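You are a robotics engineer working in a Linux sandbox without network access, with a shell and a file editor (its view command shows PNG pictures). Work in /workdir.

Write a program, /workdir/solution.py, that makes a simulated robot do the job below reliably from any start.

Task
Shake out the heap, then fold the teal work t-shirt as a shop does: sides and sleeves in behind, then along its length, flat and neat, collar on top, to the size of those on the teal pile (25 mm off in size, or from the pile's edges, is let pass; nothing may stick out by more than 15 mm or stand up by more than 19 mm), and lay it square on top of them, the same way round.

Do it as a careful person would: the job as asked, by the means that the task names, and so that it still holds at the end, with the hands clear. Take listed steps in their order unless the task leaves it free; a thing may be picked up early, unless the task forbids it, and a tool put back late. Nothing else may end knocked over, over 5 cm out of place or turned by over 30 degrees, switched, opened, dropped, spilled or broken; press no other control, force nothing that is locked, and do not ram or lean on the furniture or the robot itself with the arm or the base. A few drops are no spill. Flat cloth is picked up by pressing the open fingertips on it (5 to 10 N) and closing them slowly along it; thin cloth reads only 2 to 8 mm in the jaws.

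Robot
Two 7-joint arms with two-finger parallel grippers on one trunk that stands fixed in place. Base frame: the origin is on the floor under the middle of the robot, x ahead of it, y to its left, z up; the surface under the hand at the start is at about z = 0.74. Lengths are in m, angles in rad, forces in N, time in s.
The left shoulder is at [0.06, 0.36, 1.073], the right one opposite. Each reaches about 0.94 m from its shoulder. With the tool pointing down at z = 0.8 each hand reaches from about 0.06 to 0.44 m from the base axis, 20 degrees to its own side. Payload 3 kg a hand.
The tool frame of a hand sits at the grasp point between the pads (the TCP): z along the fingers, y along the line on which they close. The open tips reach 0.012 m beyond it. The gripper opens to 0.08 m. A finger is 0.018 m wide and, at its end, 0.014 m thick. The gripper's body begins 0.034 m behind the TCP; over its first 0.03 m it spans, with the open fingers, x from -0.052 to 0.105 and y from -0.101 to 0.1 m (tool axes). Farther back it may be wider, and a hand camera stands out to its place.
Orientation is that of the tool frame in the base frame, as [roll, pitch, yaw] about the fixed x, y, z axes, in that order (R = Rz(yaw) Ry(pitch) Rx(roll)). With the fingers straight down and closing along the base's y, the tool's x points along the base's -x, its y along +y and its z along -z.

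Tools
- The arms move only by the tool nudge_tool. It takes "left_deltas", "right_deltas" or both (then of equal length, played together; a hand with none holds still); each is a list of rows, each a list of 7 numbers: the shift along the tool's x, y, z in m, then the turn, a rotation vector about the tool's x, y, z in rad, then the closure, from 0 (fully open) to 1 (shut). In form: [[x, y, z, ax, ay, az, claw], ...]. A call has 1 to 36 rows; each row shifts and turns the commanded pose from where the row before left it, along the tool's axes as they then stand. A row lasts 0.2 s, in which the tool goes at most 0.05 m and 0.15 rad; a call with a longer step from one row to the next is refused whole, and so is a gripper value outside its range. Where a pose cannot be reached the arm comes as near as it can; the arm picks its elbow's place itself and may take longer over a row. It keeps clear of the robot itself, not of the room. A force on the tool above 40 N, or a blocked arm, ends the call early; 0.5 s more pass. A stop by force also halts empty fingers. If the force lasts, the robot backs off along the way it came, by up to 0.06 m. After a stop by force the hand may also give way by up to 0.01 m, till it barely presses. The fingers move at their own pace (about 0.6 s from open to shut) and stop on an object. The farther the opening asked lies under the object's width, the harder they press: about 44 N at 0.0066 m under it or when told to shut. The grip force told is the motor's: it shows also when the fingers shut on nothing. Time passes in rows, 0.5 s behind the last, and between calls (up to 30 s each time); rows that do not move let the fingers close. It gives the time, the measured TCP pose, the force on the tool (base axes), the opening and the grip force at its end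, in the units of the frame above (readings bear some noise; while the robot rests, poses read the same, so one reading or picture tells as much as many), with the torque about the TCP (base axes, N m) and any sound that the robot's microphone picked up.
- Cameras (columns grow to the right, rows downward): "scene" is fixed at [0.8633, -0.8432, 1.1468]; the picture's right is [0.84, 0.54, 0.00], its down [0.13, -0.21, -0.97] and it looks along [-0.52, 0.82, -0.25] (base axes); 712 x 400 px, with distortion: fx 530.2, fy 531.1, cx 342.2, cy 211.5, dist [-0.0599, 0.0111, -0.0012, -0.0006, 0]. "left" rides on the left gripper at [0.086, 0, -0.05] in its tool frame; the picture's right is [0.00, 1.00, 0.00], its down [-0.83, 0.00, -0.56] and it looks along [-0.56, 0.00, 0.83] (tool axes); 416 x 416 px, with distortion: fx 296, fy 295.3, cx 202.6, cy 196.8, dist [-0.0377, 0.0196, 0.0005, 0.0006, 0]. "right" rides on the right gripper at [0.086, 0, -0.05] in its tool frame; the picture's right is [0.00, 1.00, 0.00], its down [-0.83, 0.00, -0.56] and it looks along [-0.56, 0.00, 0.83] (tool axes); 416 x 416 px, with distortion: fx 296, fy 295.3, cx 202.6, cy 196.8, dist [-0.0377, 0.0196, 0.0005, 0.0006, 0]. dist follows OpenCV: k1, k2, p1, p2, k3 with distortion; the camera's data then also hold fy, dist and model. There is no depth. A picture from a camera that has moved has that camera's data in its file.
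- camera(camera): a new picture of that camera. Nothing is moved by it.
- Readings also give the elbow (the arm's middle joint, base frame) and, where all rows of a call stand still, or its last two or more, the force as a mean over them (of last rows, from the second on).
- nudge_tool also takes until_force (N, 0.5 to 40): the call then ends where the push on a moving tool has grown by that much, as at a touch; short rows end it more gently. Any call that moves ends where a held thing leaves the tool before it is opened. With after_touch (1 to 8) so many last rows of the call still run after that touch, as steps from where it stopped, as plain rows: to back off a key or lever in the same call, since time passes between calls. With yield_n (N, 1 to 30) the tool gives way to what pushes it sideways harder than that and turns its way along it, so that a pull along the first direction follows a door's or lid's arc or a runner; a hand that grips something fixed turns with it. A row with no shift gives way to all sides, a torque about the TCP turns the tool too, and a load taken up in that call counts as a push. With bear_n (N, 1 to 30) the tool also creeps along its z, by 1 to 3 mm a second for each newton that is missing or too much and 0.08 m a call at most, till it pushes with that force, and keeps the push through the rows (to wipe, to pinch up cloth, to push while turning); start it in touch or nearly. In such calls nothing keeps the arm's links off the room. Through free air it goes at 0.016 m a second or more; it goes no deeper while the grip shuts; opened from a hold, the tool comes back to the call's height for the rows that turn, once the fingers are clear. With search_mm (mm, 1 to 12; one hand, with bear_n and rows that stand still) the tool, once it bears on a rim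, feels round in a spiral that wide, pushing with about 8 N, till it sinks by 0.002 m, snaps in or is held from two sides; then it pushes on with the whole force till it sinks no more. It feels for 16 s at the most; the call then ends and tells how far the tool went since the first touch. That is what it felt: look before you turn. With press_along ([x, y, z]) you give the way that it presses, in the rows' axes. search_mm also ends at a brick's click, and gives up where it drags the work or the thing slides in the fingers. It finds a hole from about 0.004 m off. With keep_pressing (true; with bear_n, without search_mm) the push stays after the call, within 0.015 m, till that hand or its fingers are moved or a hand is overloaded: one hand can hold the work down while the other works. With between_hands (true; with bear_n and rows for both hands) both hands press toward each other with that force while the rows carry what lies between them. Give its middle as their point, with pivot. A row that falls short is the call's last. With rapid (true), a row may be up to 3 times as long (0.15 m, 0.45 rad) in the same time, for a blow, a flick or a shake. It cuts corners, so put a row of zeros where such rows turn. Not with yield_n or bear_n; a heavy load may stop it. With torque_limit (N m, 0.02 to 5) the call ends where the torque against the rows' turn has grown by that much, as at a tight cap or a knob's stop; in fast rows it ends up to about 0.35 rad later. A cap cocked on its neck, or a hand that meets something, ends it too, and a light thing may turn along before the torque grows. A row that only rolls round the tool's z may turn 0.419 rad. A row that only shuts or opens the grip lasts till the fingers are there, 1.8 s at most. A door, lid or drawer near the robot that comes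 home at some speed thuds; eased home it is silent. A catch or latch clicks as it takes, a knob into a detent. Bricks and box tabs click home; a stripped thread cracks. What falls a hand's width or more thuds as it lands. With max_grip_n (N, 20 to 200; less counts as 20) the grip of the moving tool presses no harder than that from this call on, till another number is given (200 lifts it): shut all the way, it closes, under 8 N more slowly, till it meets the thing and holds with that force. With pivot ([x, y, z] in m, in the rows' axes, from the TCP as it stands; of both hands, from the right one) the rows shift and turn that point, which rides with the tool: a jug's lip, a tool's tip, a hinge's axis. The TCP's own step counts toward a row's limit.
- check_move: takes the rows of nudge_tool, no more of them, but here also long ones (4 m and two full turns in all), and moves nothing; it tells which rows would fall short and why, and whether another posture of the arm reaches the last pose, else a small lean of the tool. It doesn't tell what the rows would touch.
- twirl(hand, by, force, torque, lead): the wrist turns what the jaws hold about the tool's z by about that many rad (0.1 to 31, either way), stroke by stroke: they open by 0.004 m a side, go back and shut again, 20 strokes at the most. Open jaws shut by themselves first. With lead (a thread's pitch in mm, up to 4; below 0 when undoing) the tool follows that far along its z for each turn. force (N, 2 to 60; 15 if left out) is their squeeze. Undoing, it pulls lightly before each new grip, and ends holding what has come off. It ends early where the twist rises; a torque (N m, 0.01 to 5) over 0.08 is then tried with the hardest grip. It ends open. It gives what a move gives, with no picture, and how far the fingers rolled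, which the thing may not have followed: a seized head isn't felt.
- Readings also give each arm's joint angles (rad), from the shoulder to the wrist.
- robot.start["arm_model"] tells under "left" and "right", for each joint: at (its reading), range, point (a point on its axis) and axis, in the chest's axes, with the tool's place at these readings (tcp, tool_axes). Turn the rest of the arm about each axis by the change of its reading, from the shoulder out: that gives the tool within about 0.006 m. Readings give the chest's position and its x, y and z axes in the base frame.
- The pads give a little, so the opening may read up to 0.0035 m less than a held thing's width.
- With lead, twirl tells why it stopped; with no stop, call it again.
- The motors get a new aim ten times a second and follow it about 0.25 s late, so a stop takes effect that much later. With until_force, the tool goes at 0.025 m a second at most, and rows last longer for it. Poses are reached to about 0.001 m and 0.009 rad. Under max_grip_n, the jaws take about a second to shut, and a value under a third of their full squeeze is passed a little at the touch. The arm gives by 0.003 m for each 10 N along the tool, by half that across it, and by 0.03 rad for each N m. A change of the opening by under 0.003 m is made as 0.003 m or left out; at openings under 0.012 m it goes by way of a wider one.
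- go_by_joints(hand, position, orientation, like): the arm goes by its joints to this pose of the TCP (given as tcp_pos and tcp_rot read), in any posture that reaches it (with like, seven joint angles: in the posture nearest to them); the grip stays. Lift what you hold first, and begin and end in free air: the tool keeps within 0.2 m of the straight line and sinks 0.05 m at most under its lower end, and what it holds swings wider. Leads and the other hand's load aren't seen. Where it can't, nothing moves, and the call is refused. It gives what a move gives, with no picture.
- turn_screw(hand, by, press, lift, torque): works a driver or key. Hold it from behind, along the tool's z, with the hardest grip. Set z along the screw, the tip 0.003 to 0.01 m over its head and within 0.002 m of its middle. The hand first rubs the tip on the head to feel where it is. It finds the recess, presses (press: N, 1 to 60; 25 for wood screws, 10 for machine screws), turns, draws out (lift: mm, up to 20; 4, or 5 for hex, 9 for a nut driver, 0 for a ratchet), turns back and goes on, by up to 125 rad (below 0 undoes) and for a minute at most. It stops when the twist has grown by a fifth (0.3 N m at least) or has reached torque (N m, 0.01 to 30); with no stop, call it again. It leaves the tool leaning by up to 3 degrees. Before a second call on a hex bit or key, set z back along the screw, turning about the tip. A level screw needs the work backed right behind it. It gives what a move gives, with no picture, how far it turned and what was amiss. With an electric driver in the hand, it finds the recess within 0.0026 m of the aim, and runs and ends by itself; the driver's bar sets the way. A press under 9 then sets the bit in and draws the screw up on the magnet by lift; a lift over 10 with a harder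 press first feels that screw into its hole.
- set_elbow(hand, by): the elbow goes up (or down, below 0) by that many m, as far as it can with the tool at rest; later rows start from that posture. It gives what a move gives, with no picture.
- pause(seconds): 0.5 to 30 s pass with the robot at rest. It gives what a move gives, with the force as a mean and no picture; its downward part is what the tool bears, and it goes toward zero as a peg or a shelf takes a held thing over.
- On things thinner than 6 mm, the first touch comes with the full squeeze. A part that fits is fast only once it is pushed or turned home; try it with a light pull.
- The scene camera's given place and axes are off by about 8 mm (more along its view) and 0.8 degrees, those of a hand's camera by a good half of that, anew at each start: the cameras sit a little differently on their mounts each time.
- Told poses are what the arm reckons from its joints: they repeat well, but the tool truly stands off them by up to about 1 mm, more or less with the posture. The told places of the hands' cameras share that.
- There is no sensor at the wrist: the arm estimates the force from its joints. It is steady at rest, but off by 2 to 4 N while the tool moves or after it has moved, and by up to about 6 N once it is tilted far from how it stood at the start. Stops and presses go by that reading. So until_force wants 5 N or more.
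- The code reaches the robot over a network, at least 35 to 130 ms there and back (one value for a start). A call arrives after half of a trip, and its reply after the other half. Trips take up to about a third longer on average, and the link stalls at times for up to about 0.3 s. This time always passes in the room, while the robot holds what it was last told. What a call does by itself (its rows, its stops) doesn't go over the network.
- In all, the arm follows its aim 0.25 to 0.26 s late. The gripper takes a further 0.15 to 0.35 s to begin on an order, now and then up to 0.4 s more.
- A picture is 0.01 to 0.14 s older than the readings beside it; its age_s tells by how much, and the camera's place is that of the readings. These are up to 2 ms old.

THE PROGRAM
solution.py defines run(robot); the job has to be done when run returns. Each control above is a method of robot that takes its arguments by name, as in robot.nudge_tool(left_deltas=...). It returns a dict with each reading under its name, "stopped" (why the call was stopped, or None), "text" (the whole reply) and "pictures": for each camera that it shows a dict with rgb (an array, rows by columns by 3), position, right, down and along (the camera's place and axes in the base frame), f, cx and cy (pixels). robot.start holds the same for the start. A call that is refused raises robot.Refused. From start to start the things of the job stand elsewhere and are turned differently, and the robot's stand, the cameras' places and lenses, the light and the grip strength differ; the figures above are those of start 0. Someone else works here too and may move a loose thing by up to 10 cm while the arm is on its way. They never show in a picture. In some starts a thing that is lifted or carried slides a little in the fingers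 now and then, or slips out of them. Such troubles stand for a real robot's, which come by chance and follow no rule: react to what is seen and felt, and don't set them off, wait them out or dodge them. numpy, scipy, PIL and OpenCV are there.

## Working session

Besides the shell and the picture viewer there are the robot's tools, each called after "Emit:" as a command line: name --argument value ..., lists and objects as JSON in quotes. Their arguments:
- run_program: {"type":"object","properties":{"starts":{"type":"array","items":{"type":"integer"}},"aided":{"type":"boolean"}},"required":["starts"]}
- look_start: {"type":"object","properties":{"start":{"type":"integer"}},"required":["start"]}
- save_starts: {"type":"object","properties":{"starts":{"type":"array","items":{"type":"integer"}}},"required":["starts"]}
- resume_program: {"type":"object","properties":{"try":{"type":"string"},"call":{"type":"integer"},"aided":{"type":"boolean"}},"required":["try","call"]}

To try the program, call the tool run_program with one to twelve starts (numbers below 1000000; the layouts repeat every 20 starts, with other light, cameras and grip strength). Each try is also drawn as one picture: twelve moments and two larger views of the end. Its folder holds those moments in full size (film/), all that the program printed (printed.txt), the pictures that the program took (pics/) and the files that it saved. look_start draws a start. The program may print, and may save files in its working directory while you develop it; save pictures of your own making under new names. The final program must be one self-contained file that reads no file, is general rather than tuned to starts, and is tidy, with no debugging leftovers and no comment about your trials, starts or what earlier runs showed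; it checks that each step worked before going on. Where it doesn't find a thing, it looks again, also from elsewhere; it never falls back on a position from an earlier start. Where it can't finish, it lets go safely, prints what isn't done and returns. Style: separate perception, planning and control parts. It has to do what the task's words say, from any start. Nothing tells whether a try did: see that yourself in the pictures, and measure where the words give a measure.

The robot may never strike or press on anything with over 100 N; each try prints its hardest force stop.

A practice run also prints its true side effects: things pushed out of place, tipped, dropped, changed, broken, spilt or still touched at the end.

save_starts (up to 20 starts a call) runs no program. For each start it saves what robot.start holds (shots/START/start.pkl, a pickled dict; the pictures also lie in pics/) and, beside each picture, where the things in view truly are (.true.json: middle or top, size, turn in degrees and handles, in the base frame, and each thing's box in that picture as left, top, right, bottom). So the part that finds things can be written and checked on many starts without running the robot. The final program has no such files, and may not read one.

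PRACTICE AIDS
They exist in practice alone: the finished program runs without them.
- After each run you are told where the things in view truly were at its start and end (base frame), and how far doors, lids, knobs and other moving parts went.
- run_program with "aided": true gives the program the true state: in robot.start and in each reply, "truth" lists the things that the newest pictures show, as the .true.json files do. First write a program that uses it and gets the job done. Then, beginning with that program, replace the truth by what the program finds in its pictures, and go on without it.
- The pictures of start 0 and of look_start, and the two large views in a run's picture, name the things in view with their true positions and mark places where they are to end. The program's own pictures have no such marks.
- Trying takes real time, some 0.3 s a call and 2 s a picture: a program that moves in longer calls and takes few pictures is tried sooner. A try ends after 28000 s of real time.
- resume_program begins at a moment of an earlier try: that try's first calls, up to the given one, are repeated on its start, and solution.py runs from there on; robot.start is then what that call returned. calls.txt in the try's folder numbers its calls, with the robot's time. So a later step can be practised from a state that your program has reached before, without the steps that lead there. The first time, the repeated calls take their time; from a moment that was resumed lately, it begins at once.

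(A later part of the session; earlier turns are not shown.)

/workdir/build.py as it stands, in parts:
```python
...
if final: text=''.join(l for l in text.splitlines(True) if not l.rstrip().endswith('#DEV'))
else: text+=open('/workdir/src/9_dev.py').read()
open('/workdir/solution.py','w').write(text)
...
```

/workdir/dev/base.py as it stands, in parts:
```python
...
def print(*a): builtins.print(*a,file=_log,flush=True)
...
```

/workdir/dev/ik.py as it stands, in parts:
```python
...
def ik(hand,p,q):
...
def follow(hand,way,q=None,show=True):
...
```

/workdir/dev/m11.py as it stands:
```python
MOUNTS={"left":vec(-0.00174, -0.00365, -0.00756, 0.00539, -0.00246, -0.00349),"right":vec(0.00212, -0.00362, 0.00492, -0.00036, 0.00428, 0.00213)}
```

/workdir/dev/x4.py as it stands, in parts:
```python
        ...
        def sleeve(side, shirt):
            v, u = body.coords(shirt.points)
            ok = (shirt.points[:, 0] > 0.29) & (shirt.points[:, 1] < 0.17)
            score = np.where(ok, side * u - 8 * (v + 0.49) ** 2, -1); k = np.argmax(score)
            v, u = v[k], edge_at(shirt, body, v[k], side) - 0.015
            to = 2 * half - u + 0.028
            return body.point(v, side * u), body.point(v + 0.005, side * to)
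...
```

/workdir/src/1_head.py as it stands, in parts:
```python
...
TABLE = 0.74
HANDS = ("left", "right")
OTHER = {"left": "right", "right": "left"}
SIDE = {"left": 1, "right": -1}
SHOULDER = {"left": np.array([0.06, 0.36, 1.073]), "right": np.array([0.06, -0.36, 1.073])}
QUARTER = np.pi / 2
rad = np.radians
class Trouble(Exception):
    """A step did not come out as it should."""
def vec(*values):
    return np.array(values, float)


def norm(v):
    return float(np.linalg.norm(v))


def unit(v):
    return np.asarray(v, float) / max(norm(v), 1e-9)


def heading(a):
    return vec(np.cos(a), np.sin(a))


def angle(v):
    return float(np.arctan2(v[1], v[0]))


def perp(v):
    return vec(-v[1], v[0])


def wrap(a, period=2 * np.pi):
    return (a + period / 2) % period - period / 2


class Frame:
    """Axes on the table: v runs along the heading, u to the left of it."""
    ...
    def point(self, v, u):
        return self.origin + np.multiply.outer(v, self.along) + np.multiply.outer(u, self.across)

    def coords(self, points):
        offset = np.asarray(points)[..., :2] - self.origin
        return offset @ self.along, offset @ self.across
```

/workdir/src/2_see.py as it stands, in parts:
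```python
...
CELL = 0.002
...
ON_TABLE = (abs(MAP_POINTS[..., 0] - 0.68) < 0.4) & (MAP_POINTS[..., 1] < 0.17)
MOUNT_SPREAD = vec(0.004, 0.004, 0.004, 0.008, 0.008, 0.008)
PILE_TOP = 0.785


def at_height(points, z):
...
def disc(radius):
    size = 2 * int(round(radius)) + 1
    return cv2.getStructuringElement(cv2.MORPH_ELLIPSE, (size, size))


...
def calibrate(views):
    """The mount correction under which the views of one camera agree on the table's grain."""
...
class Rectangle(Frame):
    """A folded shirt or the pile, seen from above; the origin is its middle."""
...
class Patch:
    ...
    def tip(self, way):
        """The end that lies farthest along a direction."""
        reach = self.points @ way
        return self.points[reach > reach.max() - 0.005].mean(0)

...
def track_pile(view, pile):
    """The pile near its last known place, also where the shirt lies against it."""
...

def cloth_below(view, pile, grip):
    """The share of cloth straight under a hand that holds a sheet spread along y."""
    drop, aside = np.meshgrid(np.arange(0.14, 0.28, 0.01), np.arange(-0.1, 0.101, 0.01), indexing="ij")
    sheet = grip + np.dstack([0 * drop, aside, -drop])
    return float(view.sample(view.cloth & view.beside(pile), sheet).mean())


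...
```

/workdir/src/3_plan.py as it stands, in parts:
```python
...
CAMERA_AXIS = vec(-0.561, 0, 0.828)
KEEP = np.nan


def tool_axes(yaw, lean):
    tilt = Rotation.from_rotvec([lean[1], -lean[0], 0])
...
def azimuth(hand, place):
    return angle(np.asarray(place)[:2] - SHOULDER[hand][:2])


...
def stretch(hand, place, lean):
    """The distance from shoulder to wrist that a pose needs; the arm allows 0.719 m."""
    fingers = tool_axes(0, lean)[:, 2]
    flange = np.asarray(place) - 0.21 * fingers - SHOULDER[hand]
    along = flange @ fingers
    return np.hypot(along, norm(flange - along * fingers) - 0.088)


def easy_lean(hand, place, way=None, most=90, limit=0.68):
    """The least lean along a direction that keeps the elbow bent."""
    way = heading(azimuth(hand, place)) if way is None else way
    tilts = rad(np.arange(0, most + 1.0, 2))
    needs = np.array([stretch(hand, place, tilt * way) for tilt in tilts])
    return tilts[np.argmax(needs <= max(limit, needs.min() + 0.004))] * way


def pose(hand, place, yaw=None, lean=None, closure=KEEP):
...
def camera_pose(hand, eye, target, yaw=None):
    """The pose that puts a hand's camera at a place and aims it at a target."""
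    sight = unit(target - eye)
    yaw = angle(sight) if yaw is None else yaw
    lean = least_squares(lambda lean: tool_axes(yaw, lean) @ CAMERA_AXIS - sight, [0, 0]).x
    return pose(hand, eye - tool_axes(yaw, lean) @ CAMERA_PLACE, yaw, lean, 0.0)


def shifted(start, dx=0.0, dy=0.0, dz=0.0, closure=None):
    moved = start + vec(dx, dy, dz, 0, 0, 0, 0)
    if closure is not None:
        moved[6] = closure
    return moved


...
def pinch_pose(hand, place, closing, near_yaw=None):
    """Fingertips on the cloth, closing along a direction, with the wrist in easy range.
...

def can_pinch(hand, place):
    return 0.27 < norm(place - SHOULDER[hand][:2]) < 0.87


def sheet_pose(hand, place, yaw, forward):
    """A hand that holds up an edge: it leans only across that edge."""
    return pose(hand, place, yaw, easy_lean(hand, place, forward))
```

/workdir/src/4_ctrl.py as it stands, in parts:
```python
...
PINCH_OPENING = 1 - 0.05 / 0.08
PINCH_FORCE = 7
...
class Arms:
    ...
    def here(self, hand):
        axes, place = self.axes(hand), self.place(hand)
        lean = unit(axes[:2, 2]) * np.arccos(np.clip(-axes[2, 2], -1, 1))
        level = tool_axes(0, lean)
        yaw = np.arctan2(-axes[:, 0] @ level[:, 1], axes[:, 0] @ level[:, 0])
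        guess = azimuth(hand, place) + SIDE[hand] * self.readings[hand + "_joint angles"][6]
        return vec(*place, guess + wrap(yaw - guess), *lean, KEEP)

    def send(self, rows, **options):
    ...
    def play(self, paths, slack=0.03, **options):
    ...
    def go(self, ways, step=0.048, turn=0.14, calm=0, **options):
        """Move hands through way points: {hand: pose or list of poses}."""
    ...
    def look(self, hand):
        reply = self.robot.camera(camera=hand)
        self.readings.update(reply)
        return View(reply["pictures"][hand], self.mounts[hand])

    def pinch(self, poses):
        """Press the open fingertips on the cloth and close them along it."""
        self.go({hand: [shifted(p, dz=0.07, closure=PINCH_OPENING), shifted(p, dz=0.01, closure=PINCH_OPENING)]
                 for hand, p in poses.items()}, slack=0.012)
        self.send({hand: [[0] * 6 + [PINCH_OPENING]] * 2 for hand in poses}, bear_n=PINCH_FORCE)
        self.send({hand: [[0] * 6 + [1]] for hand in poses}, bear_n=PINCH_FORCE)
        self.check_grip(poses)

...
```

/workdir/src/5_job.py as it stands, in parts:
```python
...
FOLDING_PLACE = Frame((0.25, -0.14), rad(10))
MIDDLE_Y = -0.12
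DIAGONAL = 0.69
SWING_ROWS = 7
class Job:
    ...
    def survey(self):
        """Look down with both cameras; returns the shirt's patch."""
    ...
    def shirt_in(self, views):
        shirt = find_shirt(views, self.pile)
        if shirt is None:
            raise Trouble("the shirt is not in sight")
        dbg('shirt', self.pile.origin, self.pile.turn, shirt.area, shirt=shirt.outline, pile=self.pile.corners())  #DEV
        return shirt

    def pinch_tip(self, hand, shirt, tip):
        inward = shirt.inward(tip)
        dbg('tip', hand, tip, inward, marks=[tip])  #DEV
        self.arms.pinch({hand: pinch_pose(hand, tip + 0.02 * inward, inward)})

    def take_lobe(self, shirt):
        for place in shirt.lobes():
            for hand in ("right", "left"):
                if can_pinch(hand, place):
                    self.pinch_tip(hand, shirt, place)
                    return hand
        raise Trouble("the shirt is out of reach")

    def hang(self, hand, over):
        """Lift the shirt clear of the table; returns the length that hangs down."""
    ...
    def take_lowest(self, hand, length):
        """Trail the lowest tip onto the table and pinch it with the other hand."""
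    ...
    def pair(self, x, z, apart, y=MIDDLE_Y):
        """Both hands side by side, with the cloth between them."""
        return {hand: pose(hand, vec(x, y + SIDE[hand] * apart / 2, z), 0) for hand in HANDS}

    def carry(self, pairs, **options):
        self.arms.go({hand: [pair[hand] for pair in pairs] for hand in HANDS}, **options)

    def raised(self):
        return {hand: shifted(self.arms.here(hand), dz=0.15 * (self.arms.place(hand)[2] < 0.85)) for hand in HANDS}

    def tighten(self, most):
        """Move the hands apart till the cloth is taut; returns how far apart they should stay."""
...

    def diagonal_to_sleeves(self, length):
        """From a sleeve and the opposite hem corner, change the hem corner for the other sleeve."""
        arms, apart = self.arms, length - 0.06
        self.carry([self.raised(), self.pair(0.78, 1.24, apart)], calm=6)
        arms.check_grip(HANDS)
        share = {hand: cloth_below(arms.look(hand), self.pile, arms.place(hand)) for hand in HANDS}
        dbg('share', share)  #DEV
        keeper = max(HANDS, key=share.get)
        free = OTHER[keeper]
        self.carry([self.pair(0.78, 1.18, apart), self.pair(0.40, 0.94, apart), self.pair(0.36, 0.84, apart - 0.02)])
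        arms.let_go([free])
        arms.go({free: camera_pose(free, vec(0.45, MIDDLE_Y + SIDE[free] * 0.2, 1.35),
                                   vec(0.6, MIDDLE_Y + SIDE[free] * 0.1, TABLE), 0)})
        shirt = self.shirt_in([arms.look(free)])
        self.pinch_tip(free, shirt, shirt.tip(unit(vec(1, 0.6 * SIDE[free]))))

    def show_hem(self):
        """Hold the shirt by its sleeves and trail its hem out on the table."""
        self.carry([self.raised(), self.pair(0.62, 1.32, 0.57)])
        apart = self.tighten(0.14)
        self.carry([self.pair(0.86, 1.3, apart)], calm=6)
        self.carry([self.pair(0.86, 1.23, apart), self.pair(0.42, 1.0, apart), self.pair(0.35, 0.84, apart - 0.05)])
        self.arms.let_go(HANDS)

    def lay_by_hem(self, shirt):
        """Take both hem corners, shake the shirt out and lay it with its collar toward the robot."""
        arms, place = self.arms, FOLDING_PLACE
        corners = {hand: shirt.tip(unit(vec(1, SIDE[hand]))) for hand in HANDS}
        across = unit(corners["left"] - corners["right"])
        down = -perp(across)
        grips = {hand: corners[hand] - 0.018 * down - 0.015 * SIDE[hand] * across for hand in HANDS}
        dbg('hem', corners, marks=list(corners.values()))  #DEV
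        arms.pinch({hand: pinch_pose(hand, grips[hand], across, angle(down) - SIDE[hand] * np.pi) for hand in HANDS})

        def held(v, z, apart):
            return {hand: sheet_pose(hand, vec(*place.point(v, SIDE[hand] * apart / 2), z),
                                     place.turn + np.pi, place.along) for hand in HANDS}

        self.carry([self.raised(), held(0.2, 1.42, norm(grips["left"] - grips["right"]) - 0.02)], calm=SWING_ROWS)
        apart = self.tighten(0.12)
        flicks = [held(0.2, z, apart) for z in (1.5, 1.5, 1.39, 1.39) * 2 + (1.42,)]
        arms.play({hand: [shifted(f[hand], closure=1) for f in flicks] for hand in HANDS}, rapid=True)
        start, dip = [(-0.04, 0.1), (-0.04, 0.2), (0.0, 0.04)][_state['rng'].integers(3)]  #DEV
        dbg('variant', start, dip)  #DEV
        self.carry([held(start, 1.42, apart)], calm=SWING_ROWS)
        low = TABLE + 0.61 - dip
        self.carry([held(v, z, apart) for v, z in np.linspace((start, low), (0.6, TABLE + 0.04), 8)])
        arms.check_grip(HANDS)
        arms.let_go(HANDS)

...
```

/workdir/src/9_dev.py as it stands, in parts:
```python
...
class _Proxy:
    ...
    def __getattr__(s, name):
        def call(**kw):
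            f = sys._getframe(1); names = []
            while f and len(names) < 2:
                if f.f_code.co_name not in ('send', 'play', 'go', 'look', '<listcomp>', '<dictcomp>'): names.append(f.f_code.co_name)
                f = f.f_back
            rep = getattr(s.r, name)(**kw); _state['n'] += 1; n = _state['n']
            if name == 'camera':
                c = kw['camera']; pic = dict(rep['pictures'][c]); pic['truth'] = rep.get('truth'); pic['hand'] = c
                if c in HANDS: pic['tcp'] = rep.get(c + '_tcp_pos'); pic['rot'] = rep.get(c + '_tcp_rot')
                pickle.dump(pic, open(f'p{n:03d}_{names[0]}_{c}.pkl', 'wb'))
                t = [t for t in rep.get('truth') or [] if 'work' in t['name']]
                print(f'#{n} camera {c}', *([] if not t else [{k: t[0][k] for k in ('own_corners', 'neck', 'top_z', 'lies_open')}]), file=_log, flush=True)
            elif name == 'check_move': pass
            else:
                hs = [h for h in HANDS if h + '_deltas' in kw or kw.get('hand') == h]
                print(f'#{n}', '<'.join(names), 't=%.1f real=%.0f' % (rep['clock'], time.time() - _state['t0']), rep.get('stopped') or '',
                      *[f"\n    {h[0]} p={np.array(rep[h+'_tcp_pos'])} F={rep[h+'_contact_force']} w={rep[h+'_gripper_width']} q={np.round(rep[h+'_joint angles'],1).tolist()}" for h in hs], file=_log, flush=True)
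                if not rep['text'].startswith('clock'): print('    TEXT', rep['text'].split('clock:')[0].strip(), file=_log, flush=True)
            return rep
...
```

View /workdir/dev/v.png

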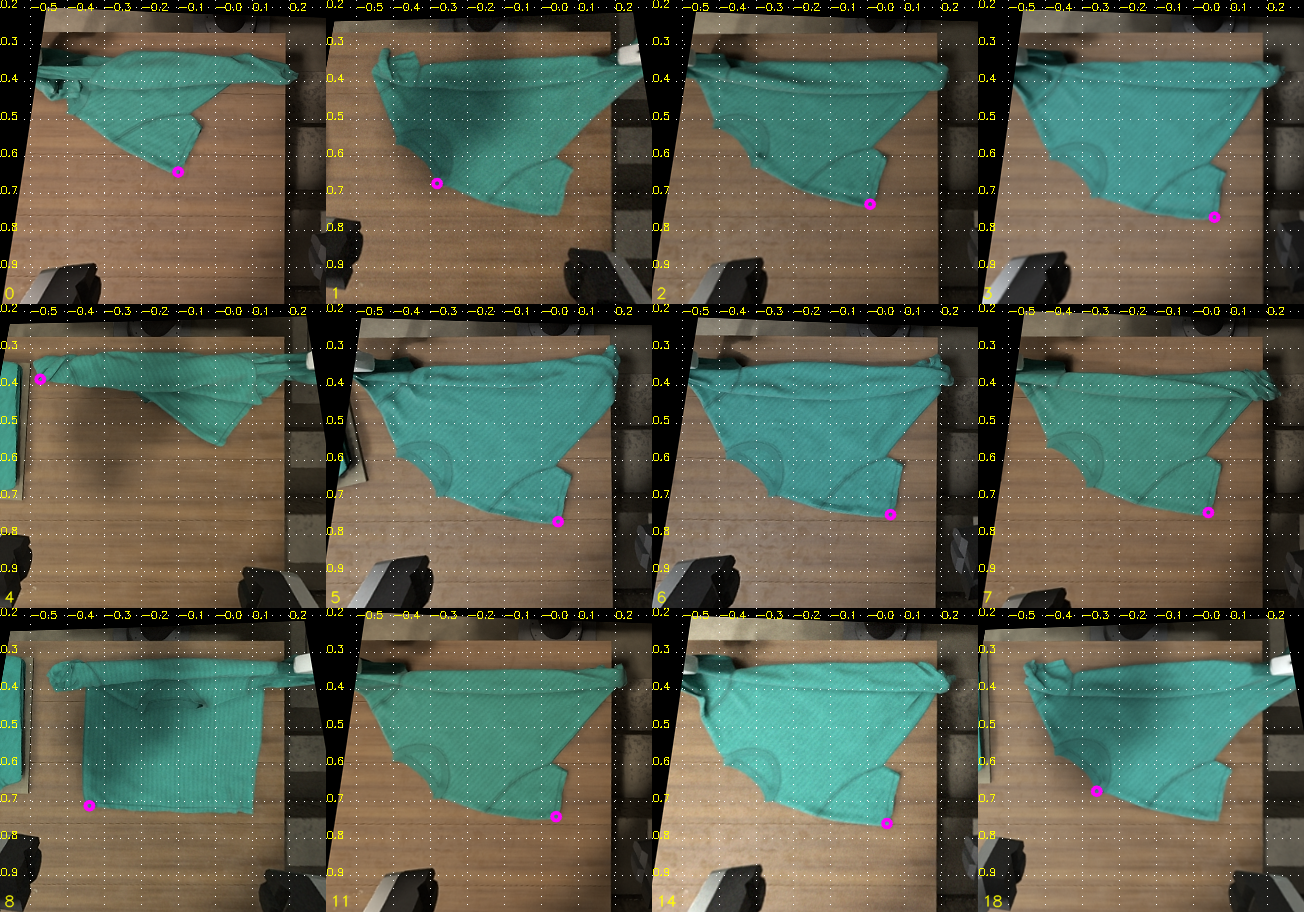

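```bash
cd /workdir; cp -r src src_old1; python3 - <<'EOF'
s=open('src/2_see.py').read()
a=s.index("def cloth_below"); s=s[:a]+'''def find_hem(patch):
    """The two square corners of a straight far edge, by hand; None if the hem does not lie out."""
    corners = {hand: patch.tip(unit(vec(1, SIDE[hand]))) for hand in HANDS}
    edge = corners["left"] - corners["right"]
    frame = Frame((corners["left"] + corners["right"]) / 2, angle(edge) - QUARTER)
    v, u = frame.coords(patch.points)
    behind = (v > -0.16) & (abs(u) < norm(edge) / 2)
    filled = behind.sum() * CELL ** 2 / max(0.16 * norm(edge), 1e-9)
    beside = ((v > -0.16) & (abs(u) > norm(edge) / 2 + 0.04)).sum() * CELL ** 2
    dbg('hem?', norm(edge), filled, v.max(), beside)  #DEV
    return corners if HEM[0] < norm(edge) < HEM[1] and filled > 0.88 and v.max() < 0.03 and beside < 0.002 else None


def fit_body(patch, guess):
    """The frame of a shirt or strip that lies flat: origin in the middle of the hem, v away from the collar."""
    frame = guess
    for _ in range(3):
        v, u = frame.coords(patch.points)
        hem = np.percentile(v, 99)
        levels = hem - np.arange(0.05, 0.36, 0.02)
        spans = np.array([(u[band].min(), u[band].max()) for band in (abs(v - level) < 0.01 for level in levels) if band.any()])
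        if len(spans) < len(levels):
            raise Trouble("the shirt does not lie out at full length")
        slope, offset = np.polyfit(levels, spans.mean(1), 1)
        frame = Frame(frame.point(hem, offset + slope * hem), frame.turn + np.arctan(slope))
    hem = end_of(patch, frame)
    return Rectangle(frame.point(hem, 0), frame.turn, hem - frame.coords(patch.points)[0].min(),
                     float(np.median(np.ptp(spans, axis=1))))


def end_of(patch, frame):
    """How far along the frame the middle of the cloth reaches."""
    v, u = frame.coords(patch.points)
    return float(np.median([v[abs(u - level) < 0.01].max(initial=-1) for level in np.linspace(-0.1, 0.1, 11)]))


def edge_at(patch, frame, level, side):
    """How far to one side the cloth reaches at a level along the frame."""
    v, u = frame.coords(patch.points)
    return float((side * u[abs(v - level) < 0.012]).max(initial=0))


def sleeve_end(patch, body, side, hand):
    """The outermost place (v, u) of a sleeve that lies on the table within a hand's reach."""
    v, u = body.coords(patch.points)
    inside = cv2.erode((patch.mask & ON_TABLE).astype(np.uint8), disc(6))[patch.mask] > 0
    near = np.linalg.norm(patch.points - SHOULDER[hand][:2], axis=1) < REACH[1] - 0.01
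    best = np.argmax(np.where(inside & near, side * u - 8 * (v + 0.72 * body.length) ** 2, -np.inf))
    return v[best], side * u[best]


'''
s=s.replace("PILE_TOP = 0.785\n","PILE_TOP = 0.785\nHEM = (0.40, 0.54)\n")
open('src/2_see.py','w').write(s)

s=open('src/1_head.py').read()
s=s.replace("QUARTER =","REACH = (0.27, 0.87)\nQUARTER =")
open('src/1_head.py','w').write(s)

s=open('src/3_plan.py').read()
a=s.index("def can_pinch"); s=s[:a]+'''def can_pinch(hand, place):
    return REACH[0] < norm(place - SHOULDER[hand][:2]) < REACH[1]


def sheet_pose(hand, place, yaw, forward):
    """A hand that holds up an edge: it leans only across that edge."""
    return pose(hand, place, yaw, easy_lean(hand, place, forward))


def upright_pose(hand, place, yaw):
    """A hand as upright as its reach allows."""
    return pose(hand, place, yaw, easy_lean(hand, place, most=60, limit=0.70))


def low_pose(hand, place, most=50):
    """A hand that reaches across under the other arm: the farther out, the flatter."""
    far = norm(place[:2] - SHOULDER[hand][:2])
    return pose(hand, place, azimuth(hand, place) + np.pi, rad(np.clip(110 * (far - 0.35), 0, most)))


def fold_arc(grip, landing, rise, first, last):
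    """Places on a flattened half circle from a grip to its landing, at two heights over the table."""
    return [vec(*(grip + (landing - grip) * (1 - np.cos(t)) / 2),
                TABLE + first + (last - first) * t / np.pi + rise * norm(landing - grip) / 2 * np.sin(t))
            for t in np.linspace(0, np.pi, 9)[1:]]


def push_track(pile, goal, side):
    """Where two fingertips go, and which way they face, to push the board by one long edge.

    The board runs on an arc; the push is set off its middle by what the turn and the drift need."""
    travel, turn = goal.origin - pile.origin, goal.turn - pile.turn
    arm = pile.width / 2 + BOARD_RIM
    drift = np.clip(wrap(angle(travel) - (pile.turn + turn / 2 - side * QUARTER)), -0.5, 0.5)
    offset = np.clip(-arm * np.tan(drift) - arm ** 2 * turn / max(norm(travel), 0.05), -0.11, 0.11)
    track = []
    for t in np.linspace(0, 1, 7):
        facing = pile.turn + t * turn - side * QUARTER
        middle = pile.origin + t * travel - turn / 2 * t * (1 - t) * perp(travel)
        track.append((Frame(middle, facing).point(-arm - FINGER_HALF, offset), facing))
    return track


def laying_track(pile, length):
    """Places (v, z) of the fold while a hanging packet is laid from the pile's far end to its near end."""
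    near, top = -pile.length / 2 + 0.016, PILE_TOP + 0.003
    return [(near + length + 0.015, top + length + 0.03), (near + length - 0.045, top + length - 0.035),
            (near + 0.03, top + 0.06), (near, top + 0.035)]


'''
s=s.replace("KEEP = np.nan\n","KEEP = np.nan\nFINGER_HALF = 0.012\nBOARD_RIM = 0.014\n")
open('src/3_plan.py','w').write(s)

s=open('src/4_ctrl.py').read()
a=s.index("    def pinch("); s=s[:a]+'''    def press(self, hands, force, closure):
        self.send({hand: [[0] * 6 + [closure]] * 2 for hand in hands}, bear_n=force)

    def pinch(self, poses, opening=PINCH_OPENING):
        """Press the open fingertips on the cloth and close them along it."""
        self.go({hand: [shifted(p, dz=0.07, closure=opening), shifted(p, dz=0.01, closure=opening)]
                 for hand, p in poses.items()}, slack=0.012)
        self.press(poses, PINCH_FORCE, opening)
        self.send({hand: [[0] * 6 + [1]] for hand in poses}, bear_n=PINCH_FORCE)
        self.check_grip(poses)

    def check_grip(self, hands):
        for hand in hands:
            if not self.holds(hand):
                raise Trouble(f"the {hand} hand holds no cloth")

    def let_go(self, hands, rise=0.1):
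        """Open the jaws and draw them off the cloth."""
        heights = [0.001, 0.002, 0.003, 0.004, 0.005, 0.02, *np.linspace(0.02, rise, 2 + int(rise / 0.05))[1:]]
        self.play({hand: [shifted(self.here(hand), dz=dz, closure=PINCH_OPENING) for dz in heights] for hand in hands})

    def wipe_off(self, hands, stroke):
        """Open the jaws and stroke the pinched edge over as they leave."""
        self.send({hand: [[0] * 6 + [0.7]] for hand in hands})
        self.go({hand: [shifted(self.here(hand), *stroke, dz) for dz in (0.002, 0.1)] for hand in hands}, step=0.03)


'''
open('src/4_ctrl.py','w').write(s)

s=open('src/5_job.py').read()
a=s.index("    def diagonal_to_sleeves"); b=s.index("    def show_hem")
s=s[:a]+'''    def lay_diagonal(self, keeper, length):
        """Trail the shirt out on the table from both hands; one keeps its hold, the other looks."""
        arms, free, apart = self.arms, OTHER[keeper], length - 0.06
        self.carry([self.raised(), self.pair(0.78, 1.24, apart)], calm=6)
        arms.check_grip(HANDS)
        self.carry([self.pair(0.78, 1.18, apart), self.pair(0.40, 0.94, apart), self.pair(0.36, 0.84, apart - 0.02)])
        arms.let_go([free])
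        arms.go({free: camera_pose(free, vec(0.45, MIDDLE_Y + SIDE[free] * 0.2, 1.35),
                                   vec(0.6, MIDDLE_Y + SIDE[free] * 0.1, TABLE), 0)})
        return self.shirt_in([arms.look(free)])

'''+s[b:]
a=s.index("    def lay_by_hem")
s=s[:a]+'''    def shake_and_lay(self, corners):
        """Take both hem corners, shake the shirt out and lay it with its collar toward the robot."""
        arms, place = self.arms, FOLDING_PLACE
        across = unit(corners["left"] - corners["right"])
        down = -perp(across)
        grips = {hand: corners[hand] - 0.018 * down - 0.015 * SIDE[hand] * across for hand in HANDS}
        dbg('hem', corners, marks=list(corners.values()))  #DEV
        arms.pinch({hand: pinch_pose(hand, grips[hand], across, angle(down) - SIDE[hand] * np.pi) for hand in HANDS})

        def held(v, z, apart):
            return {hand: sheet_pose(hand, vec(*place.point(v, SIDE[hand] * apart / 2), z),
                                     place.turn + np.pi, place.along) for hand in HANDS}

        self.carry([self.raised(), held(0.2, 1.42, norm(grips["left"] - grips["right"]) - 0.03)], calm=SWING_ROWS)
        apart = self.tighten(0.1)
        flicks = [held(0.2, z, apart) for z in (1.5, 1.5, 1.39, 1.39) * 2 + (1.42,)]
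        arms.play({hand: [shifted(f[hand], closure=1) for f in flicks] for hand in HANDS}, rapid=True)
        self.carry([held(-0.04, 1.42, apart)], calm=SWING_ROWS)
        self.carry([held(v, z, apart) for v, z in np.linspace((-0.04, TABLE + 0.46), (0.6, TABLE + 0.04), 8)])
        arms.check_grip(HANDS)
        arms.let_go(HANDS)

    def find_the_hem(self, hand, over):
        """From a hold on one tip, work round the shirt till its hem lies out; returns the hem's corners."""
        arms = self.arms
        for _ in range(3):
            length = self.hang(hand, over)
            self.take_lowest(hand, length)
            if length > DIAGONAL:
                break
            over = (arms.place("left") + arms.place("right"))[:2] / 2
            arms.go({hand: pose(hand, vec(*arms.place(hand)[:2], TABLE + 0.1))})
            arms.let_go([hand])
            hand = OTHER[hand]
        shirt, free = self.lay_diagonal(hand, length), OTHER[hand]
        if find_hem(shirt):
            arms.let_go([hand])
        else:
            self.pinch_tip(free, shirt, shirt.tip(unit(vec(1, 0.6 * SIDE[free]))))
            self.show_hem()
        corners = find_hem(self.survey())
        if not corners:
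            raise Trouble("the hem does not lie out")
        return corners

    def open_out(self):
        shirt = self.survey()
        self.shake_and_lay(self.find_the_hem(self.take_lobe(shirt), shirt.middle))
        self.arms.go({'left': camera_pose('left', vec(.36, -.13, 1.1), vec(.32, -.13, TABLE), -QUARTER), 'right': pose('right', vec(.45, -.6, 1.2))})  #DEV
        self.arms.look('left')  #DEV

    def fold_side(self, hand, shirt, body, hinges):
        """Turn one side in: its own hand takes the hem corner, the other reaches under for the sleeve."""
        arms, side, other = self.arms, SIDE[hand], OTHER[hand]
        holds = {other: sleeve_end(shirt, body, side, other), hand: (-0.028, edge_at(shirt, body, -0.03, side) - V['inset'])}
        grips = {h: body.point(v, side * u) for h, (v, u) in holds.items()}
        landings = {h: body.point(v, side * (2 * hinges(v) - u + SIDE_SLACK)) for h, (v, u) in holds.items()}
        dbg('grips', holds, marks=[*grips.values(), *landings.values()])  #DEV
        clear = pose(hand, vec(0.7, grips[hand][1], 1.25), body.turn + np.pi)
        arms.go({hand: clear, other: low_pose(other, vec(0.4, MIDDLE_Y - side * 0.05, 1.0), 30)})
        arms.pinch({other: low_pose(other, vec(*grips[other], TABLE + 0.012), 30)})
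        lifted = low_pose(other, vec(*(grips[other] - 0.01 * side * body.across), TABLE + 0.05))
        arms.go({other: [shifted(arms.here(other), dz=0.03), lifted]})
        arms.pinch({hand: pinch_pose(hand, grips[hand], body.across, body.turn + np.pi)}, V['opening'])
        yaw = arms.here(hand)[3]
        arms.go({hand: [upright_pose(hand, p, yaw) for p in fold_arc(grips[hand], landings[hand], V['rise'], 0.02, 0.032)],
                 other: [low_pose(other, p) for p in fold_arc(grips[other], landings[other], V['rise'] - 0.1, 0.045, 0.04)]}, step=0.04)
        arms.check_grip(HANDS)
        arms.wipe_off(HANDS, -0.025 * side * body.across)
        arms.go({hand: clear})

    def fold_sides(self):
        width = self.pile.width
        shirt = self.survey()
        body = self.body(shirt, FOLDING_PLACE)
        length = body.length
        self.fold_side("right", shirt, body, lambda v: width / 2)
        shirt = self.survey()
        body = self.body(shirt, body)
        self.fold_side("left", shirt, body, lambda v: width - edge_at(shirt, body, np.clip(v, -0.45, -0.05), -1))
        return length

    def body(self, shirt, guess):
        body = fit_body(shirt, guess)
        dbg('body', body.origin, np.degrees(body.turn), body.length, body.width)  #DEV
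        dbg('edges', [[round(edge_at(shirt, body, v, side) * 1000) for v in np.arange(-0.55, 0, 0.05)] for side in (1, -1)])  #DEV
        return body

    def fold_length(self, length):
        """Bring the hem over to the shoulders."""
        arms, shirt = self.arms, self.survey()
        strip = self.body(shirt, FOLDING_PLACE)
        fold, arcs, poses = self.pile.length + 0.01 - length, {}, {}
        holds = {hand: SIDE[hand] * (edge_at(shirt, strip, -0.08, SIDE[hand]) - 0.025) for hand in HANDS}
        level = next(v for v in np.arange(-0.06, -0.2, -0.005)
                     if all(stretch(hand, vec(*strip.point(v, u), TABLE + 0.012), (0, 0)) < 0.70 for hand, u in holds.items()))
        dbg('length fold', fold, level)  #DEV
        for hand, u in holds.items():
            grip, landing = strip.point(level, u), strip.point(2 * fold - level + LENGTH_SLACK, u)
            poses[hand] = pinch_pose(hand, grip, strip.along)
            arcs[hand] = [upright_pose(hand, p, poses[hand][3]) for p in fold_arc(grip, landing, 0.6, 0.017, 0.05)]
        arms.pinch(poses)
        arms.go(arcs, step=0.04)
        arms.check_grip(HANDS)
        arms.let_go(HANDS)
        return strip

    def push_board(self, goal, side):
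        """Slide the board with the right hand's open fingertips against one long edge."""
        arms, track = self.arms, push_track(self.pile, goal, side)
        dbg('push', self.pile.origin, np.degrees(self.pile.turn), goal.origin, np.degrees(goal.turn), marks=[p for p, _ in track])  #DEV

        def against(k, z, back=0.0):
            place, facing = track[k]
            return pose("right", vec(*(place - back * heading(facing)), z), facing, PUSH_LEAN * heading(facing), 0.0)

        arms.go({"right": [against(0, 1.0, 0.04), against(0, TABLE + 0.08, 0.03), against(0, TABLE + 0.02, 0.025)]}, slack=0.01)
        arms.press(["right"], 5, 0.0)
        z = arms.place("right")[2] + 0.002
        arms.go({"right": [against(0, z, 0.02)] + [against(k, z) for k in range(len(track))]}, step=0.012, slack=0.012)
        arms.robot.camera(camera='scene')  #DEV
        arms.go({"right": [against(-1, z + 0.004, 0.04), against(-1, 1.0, 0.05)]})

    def lay_on_pile(self, shirt, strip, length):
        """Lift the packet by its fold, which turns it face up, and lay it on the pile collar first."""
        arms, pile = self.arms, self.pile
        end = end_of(shirt, strip)
        edges = {hand: SIDE[hand] * edge_at(shirt, strip, end - 0.03, SIDE[hand]) for hand in HANDS}
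        holds = {hand: edges[hand] - SIDE[hand] * 0.018 for hand in HANDS}
        half = (holds["left"] - holds["right"]) / 2 + 0.002
        length += end
        dbg('packet', end, edges, length)  #DEV

        def held(frame, v, z, middle=0.0):
            return {hand: upright_pose(hand, vec(*frame.point(v, middle + SIDE[hand] * half), z), frame.turn - QUARTER)
                    for hand in HANDS}

        middle = (holds["left"] + holds["right"]) / 2
        arms.pinch({hand: pinch_pose(hand, strip.point(end - 0.012, holds[hand]), strip.along, strip.turn - QUARTER)
                    for hand in HANDS})
        track = laying_track(pile, length)
        self.carry([held(strip, end - back, TABLE + up, middle) for back, up in ((0.03, 0.1), (0.12, 0.3), (0.14, length + 0.11))]
                   + [held(pile, track[0][0], track[0][1] + 0.02)], calm=SWING_ROWS)
        arms.check_grip(HANDS)
        arms.robot.camera(camera='scene')  #DEV
        self.carry([held(pile, v, z) for v, z in track], step=0.03)
        arms.let_go(HANDS)

    def stack(self, strip, length):
        self.survey()
        home = self.pile
        beside = Frame(strip.point(0.15 - length, -strip.width / 2 - 0.03 - self.pile.width / 2 - BOARD_RIM), strip.turn)
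        beside = Frame(beside.point((0.46 - beside.origin[0]) / beside.along[0], 0), rad(12))
        self.push_board(beside, -1)
        self.pile = Rectangle(beside.origin, beside.turn, home.length, home.width)
        self.lay_on_pile(self.survey(), strip, length)
        self.inspect()
        self.push_board(home, 1)
        self.pile = home
        self.inspect()

    def inspect(self):
        arms = self.arms
        arms.go({"left": pose("left", vec(0.4, 0.1, 1.2)),
                 "right": camera_pose("right", vec(*self.pile.point(-0.1, 0), 1.3), vec(*self.pile.origin, PILE_TOP), self.pile.turn)})
        view = arms.look("right")
        self.pile = track_pile(view, self.pile)
        dbg('pile', self.pile.origin, np.degrees(self.pile.turn))  #DEV
        arms.robot.camera(camera='scene')  #DEV


V = dict(inset=0.014, opening=PINCH_OPENING, rise=0.7)


def run(robot):
    job = Job(robot)
    try:
        job.calibrate()
        job.open_out()
        length = job.fold_sides()
        job.stack(job.fold_length(length), length)
    except Trouble as trouble:
        print("Not done:", trouble)


'''
s=s.replace("DIAGONAL = 0.69","DIAGONAL = 0.65\nSIDE_SLACK = 0.055\nLENGTH_SLACK = 0.04\nPUSH_LEAN = rad(16)")
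open('src/5_job.py','w').write(s)
s=open('src/9_dev.py').read()
s=s.replace("""                print(f'#{n} camera {c}', *(""","""                for q in rep.get('truth') or []:
                    if 'work' not in q['name'] and 'timber' not in q['name'] and names[0] == 'inspect' and c != 'scene': print('    TRUE', {k: q[k] for k in q if k not in ('box', 'handles')}, file=_log)
                print(f'#{n} camera {c}', *(""")
open('src/9_dev.py','w').write(s)
EOF
cat > dev/x7.py <<'EOF'
def run(robot):
    job = Job(robot); job.arms.mounts = MOUNTS
    try:
        job.stack(job.fold_length(0.677), 0.677)
    except Trouble as trouble:
        print("Not done:", trouble)
EOF
python3 build.py dev/m11.py dev/x7.py; tail -n 3 runs/020_start11/calls.txt
cat > dev/t3.py <<'EOF'
exec(open('/workdir/dev/ik.py').read())
def dbg(*a,**k): print(*a)
for c,a in [((.46,-.455),12),((.48,-.47),5),((.44,-.45),18)]:
    pile=Rectangle(c,rad(a),.355,.282); strip=Frame((.871,-.031),rad(12))
    for hand in HANDS:
        way=[pinch_pose(hand,strip.point(-.33,SIDE[hand]*.125),strip.along,strip.turn-QUARTER),upright_pose(hand,vec(*strip.point(-.46,SIDE[hand]*.125),1.21),strip.turn-QUARTER)]
        way+=[upright_pose(hand,vec(*pile.point(v,SIDE[hand]*.125),z),pile.turn-QUARTER) for v,z in laying_track(pile,.365)]
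        follow(hand,way)
for c,a in [((.53,-.65),-17),((.47,-.75),14),((.53,-.75),-17)]:
    home=Rectangle(c,rad(a),.355,.282); goal=Rectangle((.46,-.455),rad(12),.355,.282)
    for p,g,s in ((home,goal,-1),(goal,home,1)):
        tr=push_track(p,g,s); follow('right',[pose('right',vec(*q,z),f,rad(16)*heading(f),0) for (q,f),z in ((tr[0],1.0),(tr[0],.755),(tr[-1],.755))])
EOF
python3 dev/t3.py
```

```text
994 lines
85 219.3 s camera
86 219.4 s camera
87 219.7 s camera
0.86 [(0, 1.2), (30, 0.39), (45, -0.02), (60, -0.35), (0, 1.22), (30, 0.44), (45, 0.02), (60, -0.33)]
0.8 [(0, 1.16), (30, 0.17), (45, -0.22), (60, -0.56), (0, 1.22), (30, 0.24), (45, -0.15), (60, -0.53)]
0.75 [(0, 0.9), (30, 0.03), (45, -0.35), (60, -0.55), (0, 0.99), (30, 0.12), (45, -0.27), (60, -0.55)]
0.7 [(0, 0.75), (30, -0.08), (45, -0.48), (60, -0.57), (0, 0.85), (30, 0.02), (45, -0.39), (60, -0.51)]
0.65 [(0, 0.63), (30, -0.19), (45, -0.49), (60, 0.68), (0, 0.75), (30, -0.07), (45, -0.5), (60, 0.56)]
0.6 [(0, 0.53), (30, -0.29), (45, -0.55), (60, 0.78), (0, 0.66), (30, -0.16), (45, -0.43), (60, 0.69)]
0.5 [(0, 0.35), (30, -0.52), (45, 0.51), (60, -0.34), (0, 0.51), (30, -0.34), (45, -0.51), (60, -0.57)]
0.4 [(0, 0.19), (30, -0.5), (45, -0.51), (60, -0.39), (0, 0.4), (30, -0.49), (45, -0.57), (60, -0.2)]
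0.3 [(0, 0.03), (30, 0.49), (45, 0.72), (60, 1.09), (0, 0.36), (30, 0.36), (45, 0.44), (60, 0.73)]
left [0.522 0.023 0.752] yaw  -78 lean   0 [ 0.39  0.66  0.21  2.08 -0.31  0.43 -0.52] err 0.000
left [ 0.395 -0.004  1.21 ] yaw  -78 lean   0 [ 0.34 -0.23  0.43  1.95  0.1   1.41 -0.62] err 0.000
left [ 0.648 -0.287  1.183] yaw  -78 lean  42 [ 0.61  0.81  0.41  0.91 -0.4   0.75 -0.38] err 0.000
left [ 0.589 -0.3    1.118] yaw  -78 lean  28 [ 0.66  0.8   0.42  0.97 -0.37  0.94 -0.33] err 0.000
left [ 0.305 -0.36   0.848] yaw  -78 lean   0 [ 0.98  0.99  0.41  1.18 -0.4   1.04  0.06] err 0.000
left [ 0.276 -0.366  0.823] yaw  -78 lean   0 [ 1.02  1.02  0.4   1.19 -0.41  1.    0.1 ] err 0.000
right [ 0.574 -0.222  0.752] yaw  -78 lean   0 [ 0.08  0.58  0.15  2.23 -0.24  0.35  1.8 ] err 0.000
right [ 0.447 -0.249  1.21 ] yaw  -78 lean   0 [-0.03 -0.51  0.24  2.21  0.12  1.44  1.53] err 0.000
right [ 0.7   -0.532  1.183] yaw  -78 lean   0 [-0.25  0.34 -0.01  1.32  0.    1.48  1.1 ] err 0.000
right [ 0.641 -0.544  1.118] yaw  -78 lean   0 [-0.28  0.16 -0.03  1.74  0.01  1.24  1.05] err 0.000
right [ 0.357 -0.605  0.848] yaw  -78 lean   0 [-0.46  0.02 -0.22  2.77  0.01  0.35  0.67] err 0.000
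right [ 0.328 -0.611  0.823] yaw  -78 lean   0 [-0.49  0.08 -0.24  2.82  0.07  0.25  0.56] err 0.000
left [0.522 0.023 0.752] yaw  -78 lean   0 [ 0.39  0.66  0.21  2.08 -0.31  0.43 -0.52] err 0.000
left [ 0.395 -0.004  1.21 ] yaw  -78 lean   0 [ 0.34 -0.23  0.43  1.95  0.1   1.41 -0.62] err 0.000
left [ 0.687 -0.326  1.183] yaw  -85 lean  58 [ 0.82  1.08  0.03  0.53 -0.04  0.52 -0.64] err 0.003
left [ 0.627 -0.332  1.118] yaw  -85 lean  44 [ 0.86  0.87  0.03  0.93 -0.04  0.57 -0.58] err 0.000
left [ 0.338 -0.357  0.848] yaw  -85 lean   0 [ 1.17  0.98  0.05  1.12 -0.05  1.04 -0.26] err 0.000
left [ 0.308 -0.36   0.823] yaw  -85 lean   0 [ 1.2   0.99  0.05  1.18 -0.05  0.97 -0.22] err 0.000
right [ 0.574 -0.222  0.752] yaw  -78 lean   0 [ 0.08  0.58  0.15  2.23 -0.24  0.35  1.8 ] err 0.000
right [ 0.447 -0.249  1.21 ] yaw  -78 lean   0 [-0.03 -0.51  0.24  2.21  0.12  1.44  1.53] err 0.000
right [ 0.709 -0.575  1.183] yaw  -85 lean   0 [-0.29  0.43 -0.04  1.18  0.02  1.53  1.15] err 0.000
right [ 0.649 -0.581  1.118] yaw  -85 lean   0 [-0.31  0.22 -0.05  1.66  0.01  1.26  1.12] err 0.000
right [ 0.36  -0.606  0.848] yaw  -85 lean   0 [-0.47  0.02 -0.21  2.77  0.01  0.35  0.79] err 0.000
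right [ 0.33  -0.609  0.823] yaw  -85 lean   0 [-0.5   0.07 -0.23  2.82  0.07  0.25  0.69] err 0.000
left [0.522 0.023 0.752] yaw  -78 lean   0 [ 0.39  0.66  0.21  2.08 -0.31  0.43 -0.52] err 0.000
left [ 0.395 -0.004  1.21 ] yaw  -78 lean   0 [ 0.34 -0.23  0.43  1.95  0.1   1.41 -0.62] err 0.000
left [ 0.609 -0.264  1.183] yaw  -72 lean  30 [ 0.59  0.71  0.45  0.97 -0.36  0.99 -0.27] err 0.000
left [ 0.552 -0.282  1.118] yaw  -72 lean  18 [ 0.66  0.76  0.45  0.98 -0.35  1.15 -0.21] err 0.000
left [ 0.276 -0.372  0.848] yaw  -72 lean   0 [ 1.01  1.01  0.43  1.16 -0.41  1.06  0.21] err 0.000
left [ 0.248 -0.381  0.823] yaw  -72 lean   0 [ 1.06  1.05  0.42  1.14 -0.43  1.03  0.25] err 0.000
right [ 0.574 -0.222  0.752] yaw  -78 lean   0 [ 0.08  0.58  0.15  2.23 -0.24  0.35  1.8 ] err 0.000
right [ 0.447 -0.249  1.21 ] yaw  -78 lean   0 [-0.03 -0.51  0.24  2.21  0.12  1.44  1.53] err 0.000
right [ 0.686 -0.501  1.183] yaw  -72 lean   0 [-0.22  0.27 -0.    1.43  0.    1.45  1.03] err 0.000
right [ 0.629 -0.52   1.118] yaw  -72 lean   0 [-0.25  0.1  -0.02  1.82  0.    1.22  0.98] err 0.000
right [ 0.354 -0.61   0.848] yaw  -72 lean   0 [-0.45  0.02 -0.25  2.77  0.01  0.35  0.54] err 0.000
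right [ 0.325 -0.619  0.823] yaw  -72 lean   0 [-0.49  0.08 -0.26  2.81  0.09  0.25  0.42] err 0.000
right [ 0.586 -0.842  1.   ] yaw   73 lean  16 [-0.62  0.7  -0.27  1.22  0.42  1.4  -2.23] err 0.000
right [ 0.586 -0.842  0.755] yaw   73 lean  16 [-0.64  1.05 -0.21  1.26  0.51  1.04 -2.34] err 0.000
right [ 0.602 -0.595  0.755] yaw  102 lean  16 [-0.35  0.72 -0.11  1.86  0.42  0.78 -2.55] err 0.000
right [ 0.421 -0.293  1.   ] yaw  -78 lean  16 [-0.4  -0.58  0.72  2.74  0.12  0.87  1.51] err 0.000
right [ 0.421 -0.293  0.755] yaw  -78 lean  16 [-2.12 -0.45  2.49  2.75 -0.04  0.08  1.81] err 0.000
right [ 0.574 -0.489  0.755] yaw -107 lean  16 [-2.76 -0.66  2.62  2.22  0.11  0.4   1.7 ] err 0.000
right [ 0.478 -0.92   1.   ] yaw  104 lean  16 [-0.75  0.77 -0.35  1.1   0.32  1.58 -2.89] err 0.000
right [ 0.478 -0.92   0.755] yaw  104 lean  16 [-0.76  1.09 -0.29  1.17  0.39  1.19 -2.95] err 0.000
right [ 0.462 -0.625  0.755] yaw  102 lean  16 [-0.38  0.54 -0.21  2.24  0.53  0.64 -2.82] err 0.000
right [ 0.452 -0.286  1.   ] yaw  -78 lean  16 [-0.44 -0.45  0.73  2.64  0.02  0.85  1.59] err 0.000
right [ 0.452 -0.286  0.755] yaw  -78 lean  16 [-2.14 -0.5   2.51  2.66  0.09  0.13  1.7 ] err 0.000
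right [ 0.456 -0.581  0.755] yaw  -76 lean  16 [-2.86 -0.62  2.65  2.47  1.11  0.02  0.1 ] err 0.000
right [ 0.562 -0.934  1.   ] yaw   73 lean  16 [-0.93  1.12  0.05  0.47  0.19  1.71 -2.17] err 0.001
right [ 0.562 -0.934  0.755] yaw   73 lean  16 [-0.91  1.34  0.01  0.68  0.23  1.29 -2.26] err 0.000
right [ 0.577 -0.601  0.755] yaw  102 lean  16 [-0.62  0.68  0.15  1.96  0.18  0.7  -2.43] err 0.000
right [ 0.421 -0.292  1.   ] yaw  -78 lean  16 [-0.4  -0.58  0.72  2.73  0.11  0.87  1.51] err 0.000
right [ 0.421 -0.292  0.755] yaw  -78 lean  16 [-2.12 -0.45  2.49  2.75 -0.04  0.08  1.81] err 0.000
right [ 0.575 -0.589  0.755] yaw -107 lean  16 [-2.81 -0.79  2.5   2.12  0.41  0.42  1.33] err 0.000
```

Emit:
resume_program --try "020_start11" --call 87 --aided true

```text
start 11: the program ran to its end; ended at 256 s after 16 calls; force stops 1, the hardest at 40 N; side effects: tee pile was pushed out of place; tee board was pushed out of place; tee board is still touched; picture: runs/021_start11/film.png
truly, at the start (base frame, m): teal work t-shirt middle [0.519, -0.235, 0.781], its own corners (two of the hem, then the upper outer ends) [[0.424, -0.248, 0.749], [0.527, -0.213, 0.741], [0.433, -0.342, 0.748], [0.444, -0.171, 0.741]], the middle of its top edge [0.625, -0.269, 0.744], 12% lying open; folded teal t-shirt middle [0.489, -0.74, 0.778], turned -83.0 degrees; folded teal t-shirt middle [0.494, -0.74, 0.758], turned -86.0 degrees; laundry board middle [0.49, -0.745, 0.744], turned -84.0 degrees
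truly, at the end (base frame, m): teal work t-shirt middle [0.424, -0.128, 0.756], its own corners (two of the hem, then the upper outer ends) [[0.436, -0.049, 0.791], [0.477, -0.21, 0.775], [0.371, -0.231, 0.758], [0.394, -0.124, 0.763]], the middle of its top edge [0.247, -0.17, 0.712], 24% lying open; laundry board middle [0.481, -0.598, 0.744], turned -82.0 degrees; folded teal t-shirt middle [0.458, -0.45, 0.754], turned -78.0 degrees; folded teal t-shirt middle [0.454, -0.446, 0.778], turned -75.0 degrees
Not done: stopped in row 2 (right hand): the force on the tool passed its limit at 40 N (the readings are from after the stop); the commanded pose is now the measured one
```

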